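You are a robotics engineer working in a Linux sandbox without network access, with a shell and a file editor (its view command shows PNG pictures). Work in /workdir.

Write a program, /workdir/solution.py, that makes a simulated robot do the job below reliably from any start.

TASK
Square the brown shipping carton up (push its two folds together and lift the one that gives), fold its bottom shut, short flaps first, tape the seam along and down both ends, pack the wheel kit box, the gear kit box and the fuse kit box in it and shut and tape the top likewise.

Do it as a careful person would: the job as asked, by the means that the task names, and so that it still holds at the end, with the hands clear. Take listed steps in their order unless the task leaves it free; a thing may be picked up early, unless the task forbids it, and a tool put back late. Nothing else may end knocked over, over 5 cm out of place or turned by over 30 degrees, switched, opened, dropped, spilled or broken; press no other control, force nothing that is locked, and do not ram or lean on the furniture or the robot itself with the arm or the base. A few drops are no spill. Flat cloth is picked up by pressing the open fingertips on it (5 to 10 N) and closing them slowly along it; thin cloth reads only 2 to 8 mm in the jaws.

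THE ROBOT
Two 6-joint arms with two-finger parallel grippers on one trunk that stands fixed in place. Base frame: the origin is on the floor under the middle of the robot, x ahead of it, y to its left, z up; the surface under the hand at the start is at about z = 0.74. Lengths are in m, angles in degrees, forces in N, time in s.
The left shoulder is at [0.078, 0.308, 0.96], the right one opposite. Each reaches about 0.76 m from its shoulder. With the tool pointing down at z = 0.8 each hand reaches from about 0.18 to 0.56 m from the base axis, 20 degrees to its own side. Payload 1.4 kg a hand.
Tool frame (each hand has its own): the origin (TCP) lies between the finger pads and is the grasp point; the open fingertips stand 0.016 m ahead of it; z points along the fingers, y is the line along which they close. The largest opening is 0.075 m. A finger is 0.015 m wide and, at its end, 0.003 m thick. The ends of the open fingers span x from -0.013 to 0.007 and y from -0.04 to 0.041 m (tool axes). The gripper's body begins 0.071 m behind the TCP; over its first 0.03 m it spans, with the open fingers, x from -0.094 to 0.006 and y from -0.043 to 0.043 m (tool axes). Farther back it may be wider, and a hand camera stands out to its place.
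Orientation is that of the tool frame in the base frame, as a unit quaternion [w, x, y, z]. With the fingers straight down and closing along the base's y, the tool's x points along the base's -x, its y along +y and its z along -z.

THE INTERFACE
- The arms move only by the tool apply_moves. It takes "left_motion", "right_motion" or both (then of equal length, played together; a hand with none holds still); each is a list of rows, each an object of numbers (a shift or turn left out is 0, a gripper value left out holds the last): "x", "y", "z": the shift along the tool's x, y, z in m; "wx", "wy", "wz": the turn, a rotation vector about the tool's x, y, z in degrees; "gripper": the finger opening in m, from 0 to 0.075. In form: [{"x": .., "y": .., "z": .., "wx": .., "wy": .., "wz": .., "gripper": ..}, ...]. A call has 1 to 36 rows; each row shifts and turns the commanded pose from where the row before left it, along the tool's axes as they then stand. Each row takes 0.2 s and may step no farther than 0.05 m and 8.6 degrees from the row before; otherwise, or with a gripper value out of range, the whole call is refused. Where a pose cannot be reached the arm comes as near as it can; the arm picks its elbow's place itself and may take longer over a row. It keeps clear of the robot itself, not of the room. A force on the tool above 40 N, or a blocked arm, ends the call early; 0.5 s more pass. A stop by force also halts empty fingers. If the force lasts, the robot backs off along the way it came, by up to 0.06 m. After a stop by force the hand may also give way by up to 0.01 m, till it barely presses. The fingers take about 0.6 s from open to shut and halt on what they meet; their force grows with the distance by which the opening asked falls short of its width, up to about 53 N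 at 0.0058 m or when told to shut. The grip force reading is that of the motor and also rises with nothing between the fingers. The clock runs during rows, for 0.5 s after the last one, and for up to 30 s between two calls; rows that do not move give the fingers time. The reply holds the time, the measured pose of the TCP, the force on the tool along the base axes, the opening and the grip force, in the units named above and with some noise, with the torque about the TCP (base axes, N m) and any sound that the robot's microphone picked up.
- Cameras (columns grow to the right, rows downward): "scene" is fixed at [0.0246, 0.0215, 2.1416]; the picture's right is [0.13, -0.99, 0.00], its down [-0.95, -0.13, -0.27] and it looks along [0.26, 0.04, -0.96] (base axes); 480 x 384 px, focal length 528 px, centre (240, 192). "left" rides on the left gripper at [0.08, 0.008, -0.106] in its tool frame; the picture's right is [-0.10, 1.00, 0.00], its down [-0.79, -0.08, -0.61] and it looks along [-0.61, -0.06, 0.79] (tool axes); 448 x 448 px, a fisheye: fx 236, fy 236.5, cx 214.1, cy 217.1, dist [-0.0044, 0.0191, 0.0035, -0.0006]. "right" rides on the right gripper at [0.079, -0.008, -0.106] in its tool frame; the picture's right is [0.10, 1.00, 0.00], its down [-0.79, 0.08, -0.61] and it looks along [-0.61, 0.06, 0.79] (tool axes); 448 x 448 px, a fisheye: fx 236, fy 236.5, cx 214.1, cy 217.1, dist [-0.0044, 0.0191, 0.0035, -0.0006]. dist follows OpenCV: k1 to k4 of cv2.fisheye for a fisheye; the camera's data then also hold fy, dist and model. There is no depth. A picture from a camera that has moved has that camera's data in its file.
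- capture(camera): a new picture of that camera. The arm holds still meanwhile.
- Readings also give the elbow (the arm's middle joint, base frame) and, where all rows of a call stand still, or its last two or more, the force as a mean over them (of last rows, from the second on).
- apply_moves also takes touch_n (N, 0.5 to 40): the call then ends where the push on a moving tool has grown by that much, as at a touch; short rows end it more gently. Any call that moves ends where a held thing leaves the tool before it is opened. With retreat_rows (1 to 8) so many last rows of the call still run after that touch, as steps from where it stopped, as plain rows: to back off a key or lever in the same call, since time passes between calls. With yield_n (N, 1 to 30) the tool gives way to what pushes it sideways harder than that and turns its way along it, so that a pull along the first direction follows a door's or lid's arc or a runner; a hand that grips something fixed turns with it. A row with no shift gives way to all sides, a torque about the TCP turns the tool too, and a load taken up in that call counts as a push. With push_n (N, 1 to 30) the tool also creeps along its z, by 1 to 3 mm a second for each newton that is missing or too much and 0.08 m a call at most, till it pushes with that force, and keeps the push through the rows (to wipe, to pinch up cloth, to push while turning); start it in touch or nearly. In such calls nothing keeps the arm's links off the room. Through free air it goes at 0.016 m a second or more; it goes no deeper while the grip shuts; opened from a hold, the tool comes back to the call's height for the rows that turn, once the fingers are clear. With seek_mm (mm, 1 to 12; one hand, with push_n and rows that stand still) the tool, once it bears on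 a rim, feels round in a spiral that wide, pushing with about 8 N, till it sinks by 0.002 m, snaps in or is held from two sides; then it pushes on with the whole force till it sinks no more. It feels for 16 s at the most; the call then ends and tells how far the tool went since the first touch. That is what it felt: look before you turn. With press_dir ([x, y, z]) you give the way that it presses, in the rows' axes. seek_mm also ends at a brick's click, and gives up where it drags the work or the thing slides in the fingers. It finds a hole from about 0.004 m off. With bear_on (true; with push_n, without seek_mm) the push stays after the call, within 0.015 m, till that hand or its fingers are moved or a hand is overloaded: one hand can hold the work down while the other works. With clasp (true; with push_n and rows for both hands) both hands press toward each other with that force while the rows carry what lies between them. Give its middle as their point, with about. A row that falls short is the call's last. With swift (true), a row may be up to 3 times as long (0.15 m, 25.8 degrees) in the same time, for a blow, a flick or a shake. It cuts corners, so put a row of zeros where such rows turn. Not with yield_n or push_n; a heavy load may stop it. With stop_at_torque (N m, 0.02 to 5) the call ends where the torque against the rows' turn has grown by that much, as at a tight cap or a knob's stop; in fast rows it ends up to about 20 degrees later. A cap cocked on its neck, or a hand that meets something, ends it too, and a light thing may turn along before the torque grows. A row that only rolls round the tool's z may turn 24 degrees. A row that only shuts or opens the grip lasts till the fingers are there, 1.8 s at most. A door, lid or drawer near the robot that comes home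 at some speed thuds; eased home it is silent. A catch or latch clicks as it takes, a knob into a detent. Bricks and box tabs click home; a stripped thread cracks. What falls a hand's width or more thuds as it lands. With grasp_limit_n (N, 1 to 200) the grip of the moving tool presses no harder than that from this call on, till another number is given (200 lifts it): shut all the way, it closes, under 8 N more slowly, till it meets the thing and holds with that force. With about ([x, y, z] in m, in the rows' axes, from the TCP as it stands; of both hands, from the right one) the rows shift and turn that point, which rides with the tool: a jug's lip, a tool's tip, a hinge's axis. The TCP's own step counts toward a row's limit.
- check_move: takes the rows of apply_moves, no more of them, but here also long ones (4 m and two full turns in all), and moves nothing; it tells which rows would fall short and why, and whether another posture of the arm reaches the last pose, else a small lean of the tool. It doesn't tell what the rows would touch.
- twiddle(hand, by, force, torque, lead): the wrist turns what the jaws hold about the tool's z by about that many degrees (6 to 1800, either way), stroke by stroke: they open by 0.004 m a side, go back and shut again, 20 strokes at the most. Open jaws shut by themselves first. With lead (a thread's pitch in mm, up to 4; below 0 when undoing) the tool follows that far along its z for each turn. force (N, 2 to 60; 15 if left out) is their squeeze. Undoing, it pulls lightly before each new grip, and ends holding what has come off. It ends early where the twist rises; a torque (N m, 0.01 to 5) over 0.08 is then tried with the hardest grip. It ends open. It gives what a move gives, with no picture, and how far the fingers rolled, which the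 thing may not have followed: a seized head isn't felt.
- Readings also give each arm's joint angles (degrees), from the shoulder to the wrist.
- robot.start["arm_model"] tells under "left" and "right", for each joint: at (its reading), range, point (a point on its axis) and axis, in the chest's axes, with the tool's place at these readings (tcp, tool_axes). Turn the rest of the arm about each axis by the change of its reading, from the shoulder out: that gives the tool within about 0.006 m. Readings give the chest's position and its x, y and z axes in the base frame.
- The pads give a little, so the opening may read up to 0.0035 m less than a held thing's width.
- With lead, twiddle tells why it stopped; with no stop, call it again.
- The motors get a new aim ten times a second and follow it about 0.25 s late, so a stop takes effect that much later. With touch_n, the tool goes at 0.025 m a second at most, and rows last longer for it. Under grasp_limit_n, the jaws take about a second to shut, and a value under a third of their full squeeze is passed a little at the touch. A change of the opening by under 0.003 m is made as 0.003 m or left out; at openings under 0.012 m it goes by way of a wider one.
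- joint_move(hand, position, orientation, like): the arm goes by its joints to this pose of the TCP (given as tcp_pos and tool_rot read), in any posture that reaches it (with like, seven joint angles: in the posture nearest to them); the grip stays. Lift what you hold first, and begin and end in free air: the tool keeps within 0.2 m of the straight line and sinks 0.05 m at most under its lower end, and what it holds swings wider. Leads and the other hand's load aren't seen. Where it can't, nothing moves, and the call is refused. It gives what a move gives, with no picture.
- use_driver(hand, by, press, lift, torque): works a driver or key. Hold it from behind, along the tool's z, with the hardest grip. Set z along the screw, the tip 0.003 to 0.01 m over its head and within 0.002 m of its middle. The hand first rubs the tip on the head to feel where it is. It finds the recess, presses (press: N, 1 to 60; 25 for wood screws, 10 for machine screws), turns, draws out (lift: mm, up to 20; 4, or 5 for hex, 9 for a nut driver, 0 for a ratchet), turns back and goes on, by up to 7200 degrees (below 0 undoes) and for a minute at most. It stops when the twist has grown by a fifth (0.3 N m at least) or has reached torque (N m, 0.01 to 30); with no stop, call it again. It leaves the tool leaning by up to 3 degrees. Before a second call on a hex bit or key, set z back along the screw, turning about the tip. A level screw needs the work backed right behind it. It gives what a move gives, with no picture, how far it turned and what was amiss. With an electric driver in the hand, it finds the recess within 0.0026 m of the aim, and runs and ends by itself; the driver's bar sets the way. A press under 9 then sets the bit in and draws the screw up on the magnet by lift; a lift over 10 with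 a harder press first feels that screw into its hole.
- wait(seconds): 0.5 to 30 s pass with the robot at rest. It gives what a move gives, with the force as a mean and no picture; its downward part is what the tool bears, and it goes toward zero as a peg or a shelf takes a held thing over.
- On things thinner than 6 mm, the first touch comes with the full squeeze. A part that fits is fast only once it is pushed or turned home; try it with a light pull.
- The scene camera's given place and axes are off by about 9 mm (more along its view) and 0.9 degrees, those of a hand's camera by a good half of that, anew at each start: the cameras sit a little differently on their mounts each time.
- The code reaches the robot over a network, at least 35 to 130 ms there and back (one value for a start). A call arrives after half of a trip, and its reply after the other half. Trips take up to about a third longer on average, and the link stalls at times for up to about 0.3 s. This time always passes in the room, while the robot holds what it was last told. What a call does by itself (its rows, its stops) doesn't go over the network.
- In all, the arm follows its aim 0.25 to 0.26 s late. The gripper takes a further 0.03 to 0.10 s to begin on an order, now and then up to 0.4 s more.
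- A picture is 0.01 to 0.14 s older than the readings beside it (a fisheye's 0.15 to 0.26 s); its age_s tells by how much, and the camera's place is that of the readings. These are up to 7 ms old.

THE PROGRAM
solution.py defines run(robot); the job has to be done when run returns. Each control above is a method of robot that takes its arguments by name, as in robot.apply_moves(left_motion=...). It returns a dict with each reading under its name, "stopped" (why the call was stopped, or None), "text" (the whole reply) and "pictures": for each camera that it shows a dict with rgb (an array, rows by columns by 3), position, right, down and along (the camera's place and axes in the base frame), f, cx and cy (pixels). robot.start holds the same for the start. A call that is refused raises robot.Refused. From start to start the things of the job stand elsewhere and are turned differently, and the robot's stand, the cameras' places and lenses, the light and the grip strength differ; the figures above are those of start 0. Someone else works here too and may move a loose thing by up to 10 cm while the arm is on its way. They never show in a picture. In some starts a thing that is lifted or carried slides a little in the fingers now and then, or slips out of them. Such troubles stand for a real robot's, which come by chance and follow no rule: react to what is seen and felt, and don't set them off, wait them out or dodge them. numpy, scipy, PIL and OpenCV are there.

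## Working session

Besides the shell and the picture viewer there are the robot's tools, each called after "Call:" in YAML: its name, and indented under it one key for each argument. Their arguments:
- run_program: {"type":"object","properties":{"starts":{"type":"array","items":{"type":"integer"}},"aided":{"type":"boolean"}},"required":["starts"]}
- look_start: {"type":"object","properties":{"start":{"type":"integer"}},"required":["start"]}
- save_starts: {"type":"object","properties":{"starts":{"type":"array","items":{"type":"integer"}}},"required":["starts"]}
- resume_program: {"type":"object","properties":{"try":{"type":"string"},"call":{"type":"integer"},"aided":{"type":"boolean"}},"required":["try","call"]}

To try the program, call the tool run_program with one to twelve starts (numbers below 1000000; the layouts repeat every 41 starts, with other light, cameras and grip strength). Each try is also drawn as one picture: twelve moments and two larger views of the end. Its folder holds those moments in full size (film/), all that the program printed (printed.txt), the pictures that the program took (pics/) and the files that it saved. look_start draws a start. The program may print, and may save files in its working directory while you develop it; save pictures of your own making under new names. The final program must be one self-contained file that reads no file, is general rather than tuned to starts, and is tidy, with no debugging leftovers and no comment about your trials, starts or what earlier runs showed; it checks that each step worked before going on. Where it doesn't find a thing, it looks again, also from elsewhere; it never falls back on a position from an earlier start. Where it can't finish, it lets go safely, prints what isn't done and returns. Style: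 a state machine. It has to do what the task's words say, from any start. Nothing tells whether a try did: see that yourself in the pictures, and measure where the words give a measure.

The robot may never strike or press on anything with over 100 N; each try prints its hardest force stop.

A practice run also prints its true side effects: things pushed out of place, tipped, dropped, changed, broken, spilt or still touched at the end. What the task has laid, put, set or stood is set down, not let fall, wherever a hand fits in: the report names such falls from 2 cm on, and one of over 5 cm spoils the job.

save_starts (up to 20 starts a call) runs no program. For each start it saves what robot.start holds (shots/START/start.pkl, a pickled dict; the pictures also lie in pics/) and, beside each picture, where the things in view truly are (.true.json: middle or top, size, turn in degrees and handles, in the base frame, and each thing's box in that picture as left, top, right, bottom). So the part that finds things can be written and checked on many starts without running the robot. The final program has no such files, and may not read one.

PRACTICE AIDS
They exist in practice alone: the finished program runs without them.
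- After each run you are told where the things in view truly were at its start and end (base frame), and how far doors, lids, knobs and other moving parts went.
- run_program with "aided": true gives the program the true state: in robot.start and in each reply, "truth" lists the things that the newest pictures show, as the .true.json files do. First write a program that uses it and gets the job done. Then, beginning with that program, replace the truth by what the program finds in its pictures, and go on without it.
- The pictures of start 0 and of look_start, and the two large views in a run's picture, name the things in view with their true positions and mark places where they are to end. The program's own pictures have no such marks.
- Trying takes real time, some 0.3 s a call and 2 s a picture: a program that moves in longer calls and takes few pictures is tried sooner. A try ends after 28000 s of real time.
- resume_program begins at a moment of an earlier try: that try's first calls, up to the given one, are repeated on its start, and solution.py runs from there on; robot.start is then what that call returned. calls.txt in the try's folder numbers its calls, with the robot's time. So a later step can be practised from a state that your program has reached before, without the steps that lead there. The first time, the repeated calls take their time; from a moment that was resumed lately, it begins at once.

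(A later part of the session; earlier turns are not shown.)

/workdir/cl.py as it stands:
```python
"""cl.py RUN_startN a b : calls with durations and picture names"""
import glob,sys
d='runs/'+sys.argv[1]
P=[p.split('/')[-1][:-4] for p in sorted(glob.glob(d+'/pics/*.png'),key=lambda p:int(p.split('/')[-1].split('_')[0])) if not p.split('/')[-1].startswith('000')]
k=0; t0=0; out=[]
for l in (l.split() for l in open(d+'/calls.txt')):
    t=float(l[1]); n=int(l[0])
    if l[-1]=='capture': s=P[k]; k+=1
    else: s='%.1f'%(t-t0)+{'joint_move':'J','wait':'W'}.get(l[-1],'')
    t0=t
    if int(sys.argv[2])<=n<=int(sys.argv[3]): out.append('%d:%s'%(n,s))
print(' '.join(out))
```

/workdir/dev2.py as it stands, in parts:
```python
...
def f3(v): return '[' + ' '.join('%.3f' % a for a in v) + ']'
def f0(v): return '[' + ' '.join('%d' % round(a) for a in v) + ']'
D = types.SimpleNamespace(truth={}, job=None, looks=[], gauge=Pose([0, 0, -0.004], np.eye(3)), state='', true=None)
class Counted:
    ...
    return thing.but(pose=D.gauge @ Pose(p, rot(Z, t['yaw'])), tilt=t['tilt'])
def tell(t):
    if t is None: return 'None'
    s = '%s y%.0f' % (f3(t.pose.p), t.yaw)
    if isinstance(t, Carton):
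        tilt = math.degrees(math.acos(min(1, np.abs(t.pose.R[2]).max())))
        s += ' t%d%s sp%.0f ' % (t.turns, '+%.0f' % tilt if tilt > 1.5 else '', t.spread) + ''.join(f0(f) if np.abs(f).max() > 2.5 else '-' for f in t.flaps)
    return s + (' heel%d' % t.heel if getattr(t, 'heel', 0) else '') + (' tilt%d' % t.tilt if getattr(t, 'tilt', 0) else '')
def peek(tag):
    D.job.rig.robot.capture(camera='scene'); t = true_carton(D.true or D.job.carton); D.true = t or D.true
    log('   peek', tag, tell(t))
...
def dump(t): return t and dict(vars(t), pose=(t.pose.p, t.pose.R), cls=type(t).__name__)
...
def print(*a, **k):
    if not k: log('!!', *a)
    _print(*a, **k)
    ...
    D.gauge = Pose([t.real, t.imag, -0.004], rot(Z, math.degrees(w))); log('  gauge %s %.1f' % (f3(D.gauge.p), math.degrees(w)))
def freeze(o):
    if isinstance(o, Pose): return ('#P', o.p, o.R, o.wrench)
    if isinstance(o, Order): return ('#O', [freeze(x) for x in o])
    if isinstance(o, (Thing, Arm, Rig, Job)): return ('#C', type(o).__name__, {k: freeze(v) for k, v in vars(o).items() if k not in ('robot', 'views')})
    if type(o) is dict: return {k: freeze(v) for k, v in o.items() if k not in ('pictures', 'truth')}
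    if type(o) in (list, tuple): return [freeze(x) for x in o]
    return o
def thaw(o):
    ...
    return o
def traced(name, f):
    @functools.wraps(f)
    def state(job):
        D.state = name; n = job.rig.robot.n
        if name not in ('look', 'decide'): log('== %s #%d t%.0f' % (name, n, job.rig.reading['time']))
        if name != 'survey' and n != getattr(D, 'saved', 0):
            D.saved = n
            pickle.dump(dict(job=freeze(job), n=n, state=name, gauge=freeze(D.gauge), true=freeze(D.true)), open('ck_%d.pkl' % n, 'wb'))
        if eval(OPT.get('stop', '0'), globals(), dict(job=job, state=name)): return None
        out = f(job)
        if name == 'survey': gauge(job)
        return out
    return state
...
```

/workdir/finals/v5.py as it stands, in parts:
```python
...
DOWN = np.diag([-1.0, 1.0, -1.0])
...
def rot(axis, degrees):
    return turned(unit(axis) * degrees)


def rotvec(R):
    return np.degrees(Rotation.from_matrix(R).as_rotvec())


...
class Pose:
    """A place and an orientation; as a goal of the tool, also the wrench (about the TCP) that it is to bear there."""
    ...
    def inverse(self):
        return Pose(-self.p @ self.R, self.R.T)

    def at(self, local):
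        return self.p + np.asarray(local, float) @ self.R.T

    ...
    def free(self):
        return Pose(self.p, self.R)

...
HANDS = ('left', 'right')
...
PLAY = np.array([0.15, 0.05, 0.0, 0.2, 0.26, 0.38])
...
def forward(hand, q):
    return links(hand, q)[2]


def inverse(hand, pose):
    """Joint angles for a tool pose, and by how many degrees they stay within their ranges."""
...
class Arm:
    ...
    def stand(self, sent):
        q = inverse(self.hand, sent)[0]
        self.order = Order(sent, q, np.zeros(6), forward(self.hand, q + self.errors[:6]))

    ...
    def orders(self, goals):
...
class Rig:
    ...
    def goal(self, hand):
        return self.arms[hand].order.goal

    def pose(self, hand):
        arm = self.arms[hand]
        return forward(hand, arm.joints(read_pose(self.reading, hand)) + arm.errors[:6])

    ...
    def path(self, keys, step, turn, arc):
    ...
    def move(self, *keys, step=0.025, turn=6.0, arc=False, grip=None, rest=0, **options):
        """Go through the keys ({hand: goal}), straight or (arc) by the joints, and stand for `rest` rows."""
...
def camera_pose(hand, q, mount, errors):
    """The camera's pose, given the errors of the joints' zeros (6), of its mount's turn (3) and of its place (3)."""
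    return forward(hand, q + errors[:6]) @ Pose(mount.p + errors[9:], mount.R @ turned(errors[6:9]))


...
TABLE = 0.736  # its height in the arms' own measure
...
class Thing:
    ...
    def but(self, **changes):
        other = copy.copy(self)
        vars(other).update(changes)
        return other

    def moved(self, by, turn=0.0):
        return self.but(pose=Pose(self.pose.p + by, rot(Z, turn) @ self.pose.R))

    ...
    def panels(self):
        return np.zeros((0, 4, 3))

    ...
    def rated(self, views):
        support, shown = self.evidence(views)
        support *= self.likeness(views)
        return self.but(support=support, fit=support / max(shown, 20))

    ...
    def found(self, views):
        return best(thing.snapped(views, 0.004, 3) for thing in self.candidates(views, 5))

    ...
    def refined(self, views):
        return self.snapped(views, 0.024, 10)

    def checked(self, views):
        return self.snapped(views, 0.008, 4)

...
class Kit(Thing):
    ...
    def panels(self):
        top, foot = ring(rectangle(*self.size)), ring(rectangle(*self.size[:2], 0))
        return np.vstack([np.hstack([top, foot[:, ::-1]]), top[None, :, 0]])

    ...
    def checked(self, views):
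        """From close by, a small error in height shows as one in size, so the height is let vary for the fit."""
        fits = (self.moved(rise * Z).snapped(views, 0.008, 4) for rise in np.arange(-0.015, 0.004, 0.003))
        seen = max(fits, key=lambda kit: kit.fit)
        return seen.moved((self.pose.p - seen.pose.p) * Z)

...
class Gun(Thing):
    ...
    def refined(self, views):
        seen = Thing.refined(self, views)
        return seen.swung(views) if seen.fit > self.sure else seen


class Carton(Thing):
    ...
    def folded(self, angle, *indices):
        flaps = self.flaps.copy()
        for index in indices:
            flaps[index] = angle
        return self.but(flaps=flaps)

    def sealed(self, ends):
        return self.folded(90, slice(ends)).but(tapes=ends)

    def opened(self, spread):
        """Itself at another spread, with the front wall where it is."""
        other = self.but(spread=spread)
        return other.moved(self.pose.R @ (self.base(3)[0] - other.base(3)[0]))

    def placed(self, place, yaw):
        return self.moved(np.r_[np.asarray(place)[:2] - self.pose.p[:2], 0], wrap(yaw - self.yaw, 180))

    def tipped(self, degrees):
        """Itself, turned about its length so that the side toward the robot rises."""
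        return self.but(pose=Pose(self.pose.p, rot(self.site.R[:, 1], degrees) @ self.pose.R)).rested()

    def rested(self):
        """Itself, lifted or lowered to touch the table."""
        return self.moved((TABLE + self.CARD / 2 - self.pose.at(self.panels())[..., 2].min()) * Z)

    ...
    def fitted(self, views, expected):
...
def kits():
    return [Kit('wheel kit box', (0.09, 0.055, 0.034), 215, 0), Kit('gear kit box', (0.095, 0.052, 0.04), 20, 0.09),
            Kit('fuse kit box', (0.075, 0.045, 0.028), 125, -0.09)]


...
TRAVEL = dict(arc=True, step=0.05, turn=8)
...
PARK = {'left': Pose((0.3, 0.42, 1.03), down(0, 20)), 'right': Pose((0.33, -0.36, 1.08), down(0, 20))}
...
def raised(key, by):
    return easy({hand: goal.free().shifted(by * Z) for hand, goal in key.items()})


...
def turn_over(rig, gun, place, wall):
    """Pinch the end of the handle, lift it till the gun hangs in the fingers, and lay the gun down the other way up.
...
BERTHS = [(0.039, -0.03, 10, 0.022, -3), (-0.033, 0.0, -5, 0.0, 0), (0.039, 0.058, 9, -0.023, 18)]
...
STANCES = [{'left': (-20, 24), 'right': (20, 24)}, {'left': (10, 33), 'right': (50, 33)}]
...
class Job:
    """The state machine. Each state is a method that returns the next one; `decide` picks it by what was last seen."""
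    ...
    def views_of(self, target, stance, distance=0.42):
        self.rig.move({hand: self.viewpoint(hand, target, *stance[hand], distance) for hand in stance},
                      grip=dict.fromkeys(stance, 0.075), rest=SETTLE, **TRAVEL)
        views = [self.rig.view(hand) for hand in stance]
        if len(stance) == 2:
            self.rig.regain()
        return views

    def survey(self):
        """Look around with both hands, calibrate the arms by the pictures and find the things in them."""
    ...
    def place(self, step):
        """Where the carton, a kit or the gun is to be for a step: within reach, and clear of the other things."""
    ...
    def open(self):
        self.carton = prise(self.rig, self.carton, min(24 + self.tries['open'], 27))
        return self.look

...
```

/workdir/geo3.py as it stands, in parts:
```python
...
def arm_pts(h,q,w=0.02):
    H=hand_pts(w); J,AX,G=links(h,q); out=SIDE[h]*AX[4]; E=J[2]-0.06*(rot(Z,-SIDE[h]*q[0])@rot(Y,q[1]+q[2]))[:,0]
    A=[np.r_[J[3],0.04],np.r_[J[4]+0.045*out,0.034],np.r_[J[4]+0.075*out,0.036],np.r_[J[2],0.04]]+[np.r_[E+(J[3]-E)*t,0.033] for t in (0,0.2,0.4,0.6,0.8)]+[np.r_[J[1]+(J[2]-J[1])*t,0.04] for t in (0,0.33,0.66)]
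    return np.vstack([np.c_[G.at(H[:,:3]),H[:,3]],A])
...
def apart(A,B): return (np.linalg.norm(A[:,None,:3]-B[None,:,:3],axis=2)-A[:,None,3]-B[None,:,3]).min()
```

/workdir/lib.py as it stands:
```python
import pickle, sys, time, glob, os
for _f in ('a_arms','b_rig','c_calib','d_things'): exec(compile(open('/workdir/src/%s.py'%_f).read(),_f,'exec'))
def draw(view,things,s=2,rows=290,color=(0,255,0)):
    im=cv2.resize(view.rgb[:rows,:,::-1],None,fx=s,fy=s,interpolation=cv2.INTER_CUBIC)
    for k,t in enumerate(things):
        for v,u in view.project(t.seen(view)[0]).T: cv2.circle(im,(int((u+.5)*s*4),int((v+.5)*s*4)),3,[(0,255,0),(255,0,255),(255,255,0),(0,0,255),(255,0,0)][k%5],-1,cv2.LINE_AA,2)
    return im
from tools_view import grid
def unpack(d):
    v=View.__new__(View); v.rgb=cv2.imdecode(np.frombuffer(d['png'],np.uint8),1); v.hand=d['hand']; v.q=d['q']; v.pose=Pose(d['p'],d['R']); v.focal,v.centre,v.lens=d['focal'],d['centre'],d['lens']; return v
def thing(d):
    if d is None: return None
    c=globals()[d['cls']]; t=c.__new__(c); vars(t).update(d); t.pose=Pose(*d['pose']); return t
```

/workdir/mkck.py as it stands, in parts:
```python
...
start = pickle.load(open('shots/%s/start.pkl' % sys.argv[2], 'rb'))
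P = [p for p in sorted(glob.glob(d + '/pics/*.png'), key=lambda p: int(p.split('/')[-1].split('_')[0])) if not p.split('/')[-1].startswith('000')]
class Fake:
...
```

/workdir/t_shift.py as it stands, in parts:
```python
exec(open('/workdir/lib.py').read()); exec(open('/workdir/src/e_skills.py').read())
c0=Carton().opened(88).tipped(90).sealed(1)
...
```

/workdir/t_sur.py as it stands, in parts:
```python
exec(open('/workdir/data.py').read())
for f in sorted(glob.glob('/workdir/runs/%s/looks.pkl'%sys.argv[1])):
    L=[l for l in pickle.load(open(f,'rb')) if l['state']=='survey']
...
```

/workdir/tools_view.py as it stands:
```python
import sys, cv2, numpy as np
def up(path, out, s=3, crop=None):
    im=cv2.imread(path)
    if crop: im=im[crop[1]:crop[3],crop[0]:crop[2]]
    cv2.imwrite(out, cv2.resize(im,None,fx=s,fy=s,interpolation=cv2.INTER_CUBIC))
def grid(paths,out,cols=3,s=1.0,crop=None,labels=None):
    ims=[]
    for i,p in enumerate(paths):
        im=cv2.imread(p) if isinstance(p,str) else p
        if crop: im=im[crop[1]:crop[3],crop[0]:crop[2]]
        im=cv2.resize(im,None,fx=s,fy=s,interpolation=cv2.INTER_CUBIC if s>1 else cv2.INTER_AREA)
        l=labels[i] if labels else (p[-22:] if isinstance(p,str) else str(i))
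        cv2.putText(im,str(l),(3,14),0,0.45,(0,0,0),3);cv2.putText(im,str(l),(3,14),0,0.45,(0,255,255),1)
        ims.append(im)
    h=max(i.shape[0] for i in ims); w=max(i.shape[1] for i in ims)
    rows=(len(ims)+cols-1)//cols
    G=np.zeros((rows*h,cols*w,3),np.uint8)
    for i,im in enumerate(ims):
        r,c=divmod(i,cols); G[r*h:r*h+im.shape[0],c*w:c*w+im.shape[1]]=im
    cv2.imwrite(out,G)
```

```bash
cd /workdir; export OMP_NUM_THREADS=1; cat > rp.py <<'E'
"""offline replay of an unaided run: job, view = load('094_start246'); view('565_right')"""
import glob,json,os,pickle,types,time,sys
for _f in sorted(glob.glob('/workdir/src/?_*.py')): exec(compile(open(_f).read(),_f,'exec'))
_d=open('/workdir/dev2.py').read(); exec(_d[_d.index('def freeze'):_d.index('def traced')])
exec(_d[_d.index('def f3'):_d.index('D = types')]); exec(_d[_d.index('def tell'):_d.index('def peek')])
_l=open('/workdir/lib.py').read(); exec(_l[_l.index('def draw'):_l.index('def unpack')])
def load(run):
    d='/workdir/runs/%s/'%run; start=pickle.load(open('/workdir/shots/%s/start.pkl'%run.split('start')[1],'rb'))
    def pic(n): return dict(json.load(open(d+'pics/%s.json'%n)),rgb=cv2.imread(d+'pics/%s.png'%n)[...,::-1].copy())
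    names=[os.path.basename(p)[:-4] for p in sorted(glob.glob(d+'pics/*.png')) if not os.path.basename(p).startswith('000')]
    class R:
        Refused=KeyError; queue=list(names)
        def capture(s,camera): return dict(pictures={camera:pic(s.queue.pop(0))})
        def apply_moves(s,**k): return dict(start,stopped=None,text='')
        joint_move=wait=apply_moves
    r=R(); r.start=start; job=Job(r); f=d+'surveyed.pkl'
    if os.path.exists(f): vars(job).update(vars(thaw(pickle.load(open(f,'rb'))))); job.rig.robot=r
    else:
        job.tries['survey']=1; job.survey(); pickle.dump(freeze(job),open(f,'wb'))
    def view(n):
        r.queue=[n]; hand=n.split('_')[1]; a=job.rig.arms[hand]; a.order=a.order._replace(drag=np.zeros(6),goal=a.order.goal.free()); return job.rig.view(hand)
    return job,view
E
cat > t_246.py <<'E'
exec(open('rp.py').read()); exec(open('geo3.py').read())
job,view=load('094_start246'); print('mat',f3(job.mat),'wall',job.wall,'gun',tell(job.gun),'place',job.place('gun'))
ims=[]
for n in ('565_right','574_right','584_right','608_right','618_right'):
    v=view(n); g=job.gun.but(heel=180).found([v]); print(n,tell(g),round(g.fit,2),'handle end',f3(g.pose.at((-0.152,0.017,0))),'nose',f3(g.pose.at((0.14,0.05,0))))
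    rig=job.rig; sent=[]
    def send(orders,options):
        col=orders['right']; rig.arms['right'].order=col[-1]
        c=[]
        for o in col:
            P=arm_pts('right',inverse('right',o.goal)[0],0.075); dd=P[:,1]-P[:,3]-job.wall; c.append((round(1000*dd.min()),int(dd.argmin())))
        print('    ',sys._getframe(2).f_code.co_name,f3(col[-1].goal.p),min(c),c[-1])
    rig.send=send; rig.arms['right'].stand(forward('right',v.q))
    def take(rig,hand,thing,grasp):
        print('   grasp',f0(rotvec(grasp.R@DOWN)))
        rig.move(raised({hand: thing.pose @ grasp}, thing.rise), **TRAVEL); rig.move({hand: thing.pose @ grasp})
    release=lambda *a:None
    try: print('   ->',tell(turn_over(rig,g,job.place('gun'),job.wall)))
    except Trouble as e: print(e)
E
cat > t_254.py <<'E'
exec(open('rp.py').read())
ims=[]
for run,pairs in (('094_start254',(('342_left','343_right'),('377_left','378_right'),('377_left','378_right','380_left','381_right'),('399_left','400_right'),('405_left','406_right'),('439_left','440_right'))),('094_start259',(('366_left','367_right'),('403_left','404_right')))):
    job,view=load(run); print(run,'mat',f3(job.mat),'pack',job.place('pack'))
    c=job.carton.opened(90).tipped(90).tipped(90).tipped(90).sealed(1).placed(job.place('pack'),90).rested()
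    for p in pairs:
        V=[view(n) for n in p]; t=time.time(); s=c.refined(V); print(p,tell(s),round(s.fit,2),round(time.time()-t,1))
        if s.fit<0.3:
            s=max((c.moved(np.array([dx,dy,0]),a).refined(V) for dx,dy,a in ((0,0.1,0),(0,-0.1,0),(0,0.1,30),(0,0.1,-30))),key=lambda c:c.fit); print('    wide',tell(s),round(s.fit,2))
E
(python t_246.py > /tmp/o1 2>&1 &) ; python t_254.py 2>&1 | cut -c1-170; cat /tmp/o1
```

```text
094_start254 mat [0.500 0.255 0.744] pack [ 0.3995 -0.1855]
('342_left', '343_right') [0.399 -0.188 0.788] y87 t3 sp88 [90 90 90 90][2 5 1 -3] 0.37 4.2
('377_left', '378_right') [0.394 -0.186 0.788] y88 t3 sp88 [90 90 90 90][4 0 0 -1] 0.32 4.2
('377_left', '378_right', '380_left', '381_right') [0.395 -0.187 0.787] y88 t3 sp89 [90 90 90 90]- 0.26 42.9
    wide [0.395 -0.187 0.788] y88 t3 sp89 [90 90 90 90]- 0.27
('399_left', '400_right') [0.394 -0.186 0.789] y89 t3 sp90 [90 90 90 90][4 0 0 1] 0.29 4.4
    wide [0.394 -0.186 0.789] y90 t3 sp90 [90 90 90 90][3 1 1 1] 0.29
('405_left', '406_right') [0.394 -0.186 0.787] y88 t3 sp88 [90 90 90 90][3 1 0 -1] 0.34 4.7
('439_left', '440_right') [0.400 -0.185 0.786] y87 t3 sp89 [90 90 90 90][3 0 -1 -1] 0.32 4.6
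094_start259 mat [0.516 0.187 0.744] pack [ 0.4155 -0.253 ]
('366_left', '367_right') [0.407 -0.249 0.788] y88 t3 sp86 [90 90 90 90]- 0.43 4.4
('403_left', '404_right') [0.411 -0.249 0.787] y89 t3 sp87 [90 90 90 90][3 0 1 0] 0.39 4.4
mat [0.424 0.136 0.744] wall -0.7494999999999992 gun [0.442 -0.563 0.765] y29 place [ 0.42   -0.5045]
565_right [0.466 -0.638 0.765] y38 heel180 0.52 handle end [0.336 -0.719 0.765] nose [0.544 -0.512 0.765]
     drag [0.458 -0.685 0.840] (-8, 5) (-8, 5)
     drag [0.381 -0.566 0.790] (-12, 5) (108, 5)
     drag [0.381 -0.566 0.850] (108, 5) (108, 5)
   -> [0.387 -0.518 0.765] y38 heel180
574_right [0.449 -0.627 0.765] y40 heel180 0.57 handle end [0.322 -0.712 0.765] nose [0.523 -0.498 0.765]
     drag [0.439 -0.678 0.840] (-4, 5) (-4, 5)
     drag [0.377 -0.558 0.790] (-4, 5) (116, 5)
     drag [0.377 -0.558 0.850] (116, 5) (116, 5)
   -> [0.387 -0.507 0.765] y40 heel180
584_right [0.431 -0.615 0.765] y44 heel180 0.56 handle end [0.309 -0.707 0.765] nose [0.498 -0.482 0.765]
   grasp [47 0 174]
     take [0.331 -0.687 0.831] (-2, 14) (-2, 14)
     take [0.331 -0.687 0.756] (-2, 14) (-2, 14)
     turn_over [0.329 -0.683 1.060] (-2, 14) (25, 14)
     turn_over [0.559 -0.521 1.059] (28, 14) (162, 4)
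     turn_over [0.295 -0.521 0.765] (140, 28) (140, 28)
   -> [0.420 -0.504 0.765] y0 heel180
608_right [0.380 -0.646 0.765] y41 heel180 0.54 handle end [0.254 -0.733 0.765] nose [0.453 -0.516 0.765]
     drag [0.349 -0.704 0.841] (-61, 28) (-61, 28)
     drag [0.356 -0.584 0.791] (-61, 28) (67, 28)
     drag [0.356 -0.584 0.851] (67, 28) (67, 28)
   -> [0.387 -0.526 0.765] y41 heel180
618_right [0.381 -0.645 0.765] y41 heel180 0.57 handle end [0.255 -0.732 0.765] nose [0.454 -0.515 0.765]
     drag [0.351 -0.703 0.841] (-60, 28) (-60, 28)
     drag [0.356 -0.583 0.791] (-60, 28) (68, 28)
     drag [0.356 -0.583 0.851] (68, 28) (68, 28)
   -> [0.387 -0.525 0.765] y41 heel180
```

```bash
cd /workdir; export OMP_NUM_THREADS=1; python cl.py 094_start254 225 300; cat > t_254.py <<'E'
exec(open('rp.py').read())
job,view=load('094_start254')
c=job.carton.opened(90).tipped(90).tipped(90).tipped(90).sealed(1).placed(job.place('pack'),90).rested()
def views(names,prev):
    """with the drag that the moves leave"""
    out=[]
    for n in names:
        hand=n.split('_')[1]; a=job.rig.arms[hand]; v=view(n); 
        q0=view(prev[hand]).q; drag=np.clip((v.q-q0)/0.25,-1,1)
        v.q=v.q-PLAY*drag; v.pose=camera_pose(hand,v.q,a.mount,a.errors); out.append(v)
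    return out
c=c.refined([view('342_left'),view('343_right')]).folded(90,slice(1)).rested(); print(tell(c))
s=c.refined([view('377_left'),view('378_right')]); print(tell(s),s.fit)
V=views(('377_left','378_right'),dict(left='349_left',right='364_right')); s=c.refined(V); print(tell(s),s.fit,[round(s.rated([v]).fit,2) for v in V])
for v in V: print(v.hand,f0(v.q))
W=[view('380_left'),view('381_right')]; print([round(s.rated([v]).fit,2) for v in W],[round(s.fitted([v],s).fit,2) for v in W])
grid([draw(v,[s],1.3) for v in V+W],'v/a.png',2)
E
python t_254.py 2>&1 | cut -c1-170
```

```text
225:1.0 226:1.6 227:1.0 228:1.3 229:1.1 230:2.4 231:270_right 232:3.8 233:272_left 234:273_right 235:9.5 236:1.8 237:7.3 238:1.8 239:3.5 240:280_left 241:281_right 242:8.8 243:1.6 244:2.0 245:5.5 246:3.6 247:2.7 248:3.0 249:290_left 250:291_right 251:5.7 252:1.6 253:1.8 254:5.5 255:2.8 256:2.7 257:3.0 258:299_left 259:300_right 260:8.3 261:1.9 262:6.4 263:1.9 264:3.4 265:307_left 266:308_right 267:7.5 268:3.4 269:311_left 270:3.5 271:2.2 272:314_left 273:2.9 274:2.0 275:4.1 276:0.8 277:1.6 278:1.3 279:1.2 280:1.6 281:3.3 282:4.6 283:326_right 284:2.5 285:2.2 286:329_right 287:2.8 288:1.8 289:4.9 290:3.0 291:1.0 292:1.5 293:1.6 294:1.3 295:1.4 296:1.9 297:5.4 298:342_left 299:343_right 300:7.2
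[0.399 -0.188 0.788] y87 t3 sp88 [90 90 90 90][2 5 1 -3]
[0.394 -0.186 0.788] y88 t3 sp88 [90 90 90 90][3 0 0 -1] 0.32334583652567406
[0.394 -0.188 0.788] y88 t3 sp88 [90 90 90 90][3 1 1 -1] 0.34519145287143865 [np.float64(0.27), np.float64(0.41)]
left [50 38 34 76 76 -23]
right [4 -15 97 75 78 -27]
[np.float64(0.02), np.float64(0.4)] [np.float64(0.2), np.float64(0.43)]
```

View /workdir/v/a.png

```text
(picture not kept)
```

```bash
cd /workdir; export OMP_NUM_THREADS=1; cat > t_254.py <<'E'
exec(open('rp.py').read()); exec(open('geo3.py').read())
job,view=load('094_start254'); rig=job.rig
c=job.carton.opened(90).tipped(90).tipped(90).tipped(90).sealed(1).placed(job.place('pack'),90).rested()
c=c.refined([view('342_left'),view('343_right')]).folded(90,slice(1)).rested()
def look(names,stance):
    rig.robot.queue=list(names); return job.views_of(c.pose.p,stance)
rig.move(PARK,**TRAVEL)
for names,k in ((('377_left','378_right'),0),(('380_left','381_right'),1),(('385_left','386_right'),0),(('388_left','389_right'),1),(('392_left','393_right'),0),(('395_left','396_right'),1),(('399_left','400_right'),0)):
    V=look(names,STANCES[k]); s=c.refined(V)
    Q={h:inverse(h,rig.goal(h))[0] for h in HANDS}
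    print(names,tell(s)[:36],round(s.fit,2),[float(round(s.rated([v]).fit,2)) for v in V],'lag',[f0(v.q+rig.arms[v.hand].errors[:6]-Q[v.hand]) for v in V],'gap %.0f'%(1000*apart(*(arm_pts(h,Q[h],0.075) for h in HANDS))))
E
python t_254.py 2>&1 | cut -c1-200
```

```text
('377_left', '378_right') [0.400 -0.186 0.788] y88 t3 sp88 [90 0.25 [0.24, 0.26] lag ['[0 2 -5 2 -1 1]', '[-1 1 -1 0 0 0]'] gap 80
('380_left', '381_right') [0.395 -0.187 0.787] y88 t3 sp89 [90 0.25 [0.09, 0.41] lag ['[0 0 0 0 0 0]', '[0 0 0 0 0 -1]'] gap 129
('385_left', '386_right') [0.401 -0.185 0.791] y88 t3 sp88 [90 0.28 [0.24, 0.31] lag ['[-1 2 -4 2 0 0]', '[0 0 0 -1 0 0]'] gap 80
('388_left', '389_right') [0.397 -0.186 0.788] y88 t3 sp89 [90 0.26 [0.12, 0.39] lag ['[-1 1 -2 1 0 0]', '[0 1 -1 0 0 0]'] gap 129
('392_left', '393_right') [0.401 -0.185 0.790] y88 t3 sp88 [90 0.26 [0.21, 0.3] lag ['[-1 2 -3 2 0 0]', '[-1 0 0 0 0 -1]'] gap 80
('395_left', '396_right') [0.397 -0.186 0.787] y88 t3 sp89 [90 0.24 [0.1, 0.38] lag ['[-1 1 -1 0 0 0]', '[0 1 -1 0 0 0]'] gap 129
('399_left', '400_right') [0.395 -0.185 0.789] y90 t3 sp89 [90 0.29 [0.2, 0.38] lag ['[-1 1 -2 1 0 0]', '[0 0 -1 0 0 0]'] gap 80
```

```bash
cd /workdir; export OMP_NUM_THREADS=1; cat > t_259.py <<'E'
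exec(open('rp.py').read())
job,view=load('094_start259'); rig=job.rig
c=job.carton.opened(90).tipped(90).tipped(90).tipped(90).sealed(1).placed(job.place('pack'),90).rested()
job.carton=c=c.refined([view('366_left'),view('367_right')]).folded(90,slice(1)).rested(); job.packed=2
k=job.kits[2]; k=k.but(pose=Pose((*job.place('stage'),TABLE),rot(Z,-90))); print('stage',tell(k))
a,b=view('387_right'),view('390_right')
k1=k.refined([a]); print(tell(k1),k1.fit); k2=k1.checked([b]); print(tell(k2),k2.fit); k3=k1.refined([b]); print(tell(k3),k3.fit)
V=[view('403_left'),view('404_right')]; c2=c.refined(V); ks=[]
for kit,berth in zip(job.kits,BERTHS):
    across, along, tilt, off, pitch = berth
    ks.append(kit.but(pose=c2.site @ Pose((across, along, -0.047), rot(Z, 90)),screens=c2.pose.at(c2.panels())))
grid([draw(a,[k1],1.3),draw(b,[k2],1.3)]+[cv2.resize(draw(v,ks,3)[60:560,350:1050],(582,416)) for v in V],'v/a.png',2)
E
python t_259.py 2>&1 | cut -c1-200; cat ed.py
```

```text
stage [0.361 0.031 0.736] y-90
[0.360 0.031 0.736] y-90 0.6013157252789394
[0.361 0.035 0.736] y-91 0.5009791535897299
[0.362 0.030 0.736] y-91 0.3895988656112117
class F:
    def __init__(s,name): s.n='/workdir/'+name; s.s=open(s.n).read()
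    def rep(s,a,b):
        assert s.s.count(a)>=1, 'missing: '+a
        s.s=s.s.replace(a,b); open(s.n,'w').write(s.s); return s
    def cut(s,a,b,new):
        i=s.s.index(a); j=s.s.index(b,i+1) if b else len(s.s); s.s=s.s[:i]+new+s.s[j:]; open(s.n,'w').write(s.s); return s
```

View /workdir/v/a.png

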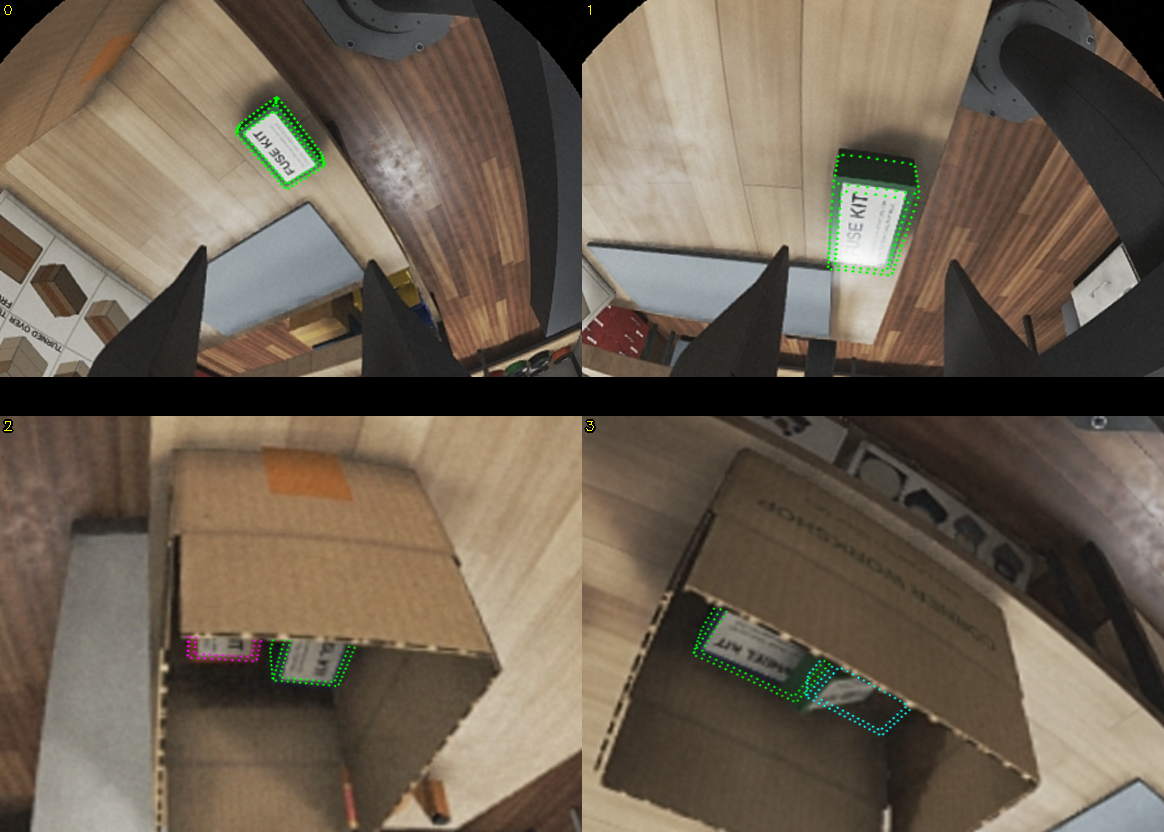

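```bash
cd /workdir; python3 - <<'E'
import glob,re
for f in sorted(glob.glob('runs/0[678]*/log.txt')):
    L=open(f).read().split('\n'); out=[]; ins=''
    for i,l in enumerate(L):
        m=re.search(r'lower:4 r .*? e\[(\S+) (\S+) (\S+)\].*F\[\S+ \S+ (\S+)\].* g(\d+)',l)
        if m and 'stow' in L[i-2]: out.append('%s:%s(%s)'%(m[5],m[3],m[4]))
        if 'inside' in l: ins=l[9:]
    if out: print(f.split('/')[1].replace('_start','s'),' '.join(out),ins.replace("'",""))
E
```

```text
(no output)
```

```bash
cd /workdir; python3 - <<'E'
import glob,re
for f in sorted(glob.glob('runs/0[678]*/log.txt')):
    L=open(f).read().split('\n'); out=[]; ins=''
    for i,l in enumerate(L):
        m=re.search(r'lower:\d r .*? e\[(\S+) (\S+) (\S+)\].*F\[\S+ \S+ (\S+)\] ff.* g(\d+)',l)
        if m and 'lower' in L[i-1] and 'stow' in L[i-2]: out.append('%s:%s(%s)'%(m[5],m[3],m[4]))
        if 'inside' in l: ins=l[9:]
    if out: print(f.split('/')[1].replace('_start','s'),' '.join(out),ins.replace("'",""))
E
grep -h "STOW" runs/084*/log.txt | cut -c1-150 | head -30
```

```text
STOW 0 7 car [4 -3] F [0 1 0]  w[20 -29 146] y1 t9
STOW 0 8 car [4 -3] F [1 0 1]  w[23 -31 80] y1 t9
STOW 0 10 car [4 -3] F [0 1 1]  w[29 -30 61] y1 t9
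STOW 0 lower car [4 -3] F [0 2 2]  w[30 -31 16] y1 t9
STOW 0 lower car [4 -3] F [1 1 4]  w[31 -31 7] y1 t10
STOW 0 release car [4 -3] F [-1 1 -2]  w[30 -29 2] y3 t4
STOW 0 release car [5 -2] F [0 0 -2]  w[30 -29 2] y3 t4
STOW 1 7 car [-5 -3] F [0 2 1]  w[30 -29 2] y3 t4 g[-31 4 142] y0 t6
STOW 1 8 car [-5 -3] F [0 2 2]  w[30 -29 2] y3 t4 g[-29 4 78] y0 t6
STOW 1 10 car [-7 -2] F [1 0 2]  w[30 -29 2] y3 t4 g[-29 3 58] y-1 t5
STOW 1 lower car [-9 -2] F [1 0 0]  w[30 -29 2] y2 t4 g[-28 2 14] y-2 t5
STOW 1 lower car [-10 -2] F [-1 0 11]  w[30 -29 2] y2 t4 g[-28 2 11] y-2 t5
STOW 1 release car [-15 -2] F [0 -1 -2]  w[41 -29 2] y-4 t4 g[-25 2 2] y-2 t0
STOW 1 release car [-15 -2] F [0 -1 -2]  w[41 -29 2] y-4 t4 g[-25 2 2] y-2 t0
STOW 2 7 car [-2 0] F [0 0 2]  w[41 -29 2] y-4 t4 g[-25 2 2] y-2 t0 f[30 56 143] y2 t10
STOW 2 8 car [-2 0] F [1 0 2]  w[41 -29 2] y-4 t4 g[-25 2 2] y-2 t0 f[33 56 79] y2 t10
STOW 2 10 car [-2 0] F [0 0 2]  w[41 -29 2] y-4 t4 g[-25 2 2] y-2 t0 f[39 57 59] y2 t10
STOW 2 lower car [-2 0] F [0 0 1]  w[41 -29 2] y-4 t4 g[-25 2 2] y-2 t0 f[41 57 14] y1 t10
STOW 2 lower car [-2 0] F [1 1 9]  w[41 -30 2] y-4 t4 g[-25 2 2] y-2 t0 f[37 56 6] y2 t10
STOW 2 release car [3 0] F [-1 0 -3]  w[39 -30 2] y-4 t4 g[-33 0 2] y2 t0 f[34 57 2] y0 t0
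STOW 2 release car [3 0] F [0 0 -3]  w[39 -30 2] y-4 t4 g[-33 0 2] y2 t0 f[34 57 2] y0 t0
STOW 0 7 car [3 -1] F [0 1 0]  w[25 -33 142] y1 t10
STOW 0 8 car [3 -1] F [1 0 1]  w[26 -33 77] y1 t10
STOW 0 10 car [3 -1] F [0 1 2]  w[31 -32 57] y1 t10
STOW 0 lower car [3 -1] F [0 1 4]  w[29 -33 14] y1 t9
STOW 0 lower car [3 -1] F [0 1 9]  w[29 -32 7] y0 t10
STOW 0 release car [2 -1] F [0 1 -4]  w[29 -30 3] y0 t5
STOW 0 release car [2 -1] F [0 1 -3]  w[29 -30 3] y0 t5
STOW 1 7 car [-3 -2] F [-1 1 1]  w[29 -30 3] y0 t5 g[-31 3 139] y1 t5
STOW 1 8 car [-4 -1] F [1 0 2]  w[29 -30 3] y-0 t5 g[-30 3 74] y1 t5
```

```bash
cd /workdir; python3 - <<'E'
import glob,re
for f in sorted(glob.glob('runs/0[678]*/log.txt')):
    L=[l for l in open(f).read().split('\n') if not l.startswith('STOW')]; out=[]; ins=''
    for i,l in enumerate(L):
        m=re.search(r'(lower|put):\d+ r .*? e\[(\S+) (\S+) (\S+)\].*F\[\S+ \S+ (\S+)\] ff.* g(\d+)',l)
        if m and i>2 and m[1]+':' in L[i-1] and ('stow' in L[i-2] or 'stow' in L[i-3]): out.append('%s:%s(%s)'%(m[6],m[4],m[5]))
        if 'inside' in l: ins=l[9:]
    if out: print(f.split('/')[1].replace('_start','s'),' '.join(out),ins.replace("'",""))
E
ls runs/084*/ | head -5; grep -n -A3 "stow" runs/084*/log.txt | head -8 | cut -c1-170
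```

```text
062s51 54:-1(5) 60:-1(-2) 
063s101 54:6(6) 61:1(-3) 
063s43 55:3(7) 60:-1(-2) 51:4(7) 58:-1(-3) 44:5(7) 51:-1(-4) 
063s47 54:2(7) 61:-1(-4) 52:12(14) 58:-2(-2) 44:5(7) 52:0(-2) 
063s69 54:4(9) 61:0(-3) 51:3(7) 58:-1(-2) 45:15(16) 51:0(-3) 
064s142 54:4(6) 60:-1(-3) 
064s53 54:1(6) 61:-3(-3) 
064s62 54:21(17) 61:-1(-2) 
064s74 54:7(8) 61:1(-2) 52:13(10) 58:0(-4) 44:8(7) 51:4(-3) 
064s78 54:20(16) 61:0(-3) 
064s80 55:4(6) 61:0(-2) 51:7(9) 58:-1(-3) 44:3(6) 52:0(-4) 
068s142 54:5(7) 61:-2(-4) 
068s49 54:3(6) 61:1(-4) 51:13(12) 58:0(-2) 44:6(6) 51:1(-2) 
068s53 54:3(8) 61:-6(-3) 51:3(8) 58:-5(-3) 44:3(7) 50:-2(-3) 
068s62 54:3(7) 61:0(-3) 51:12(12) 58:0(-2) 44:6(7) 51:1(-4) 
068s64 54:2(6) 61:-1(-3) 51:2(8) 58:0(-3) 44:6(9) 51:1(-4) 
068s78 55:2(6) 60:1(-3) 51:11(13) 58:-1(-3) 44:4(6) 51:1(-3) 
068s80 54:2(7) 61:-3(-4) 51:5(9) 58:-3(-2) 44:6(8) 51:0(-2) 
071s102 55:3(8) 62:-1(-3) 51:3(7) 58:-2(-3) 44:4(7) 51:-2(-4) 
071s121 54:0(4) 61:-2(-2) 51:7(10) 58:-2(-2) 44:3(8) 51:-2(-2) 
071s142 54:5(8) 61:-3(-2) 51:30(20) 51:32(23) 51:12(11) 58:0(-2) 44:6(6) 51:-1(-4) 
071s64 54:1(6) 61:-1(-3) 51:1(7) 58:-1(-3) 44:5(9) 51:-1(-3) 
071s80 54:3(7) 61:-1(-4) 50:12(12) 58:-1(-2) 44:6(6) 51:3(-3) 
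071s86 54:6(9) 61:0(-2) 51:13(15) 58:1(-2) 44:11(12) 51:2(-4) 
071s87 54:3(6) 61:1(-3) 51:9(12) 58:0(-3) 44:4(7) 51:1(-2) 
071s93 55:1(4) 61:0(-3) 51:9(12) 58:0(-2) 44:8(11) 51:0(-4) 
071s95 54:5(8) 61:-1(-3) 50:4(8) 58:-2(-3) 44:4(7) 51:1(-2) 
071s99 54:3(8) 61:-1(-3) 51:16(17) 58:-2(-3) 44:6(8) 51:-3(-2) 
runs/084_start164/:
calls.txt
ck_102.pkl
ck_105.pkl
ck_117.pkl
```

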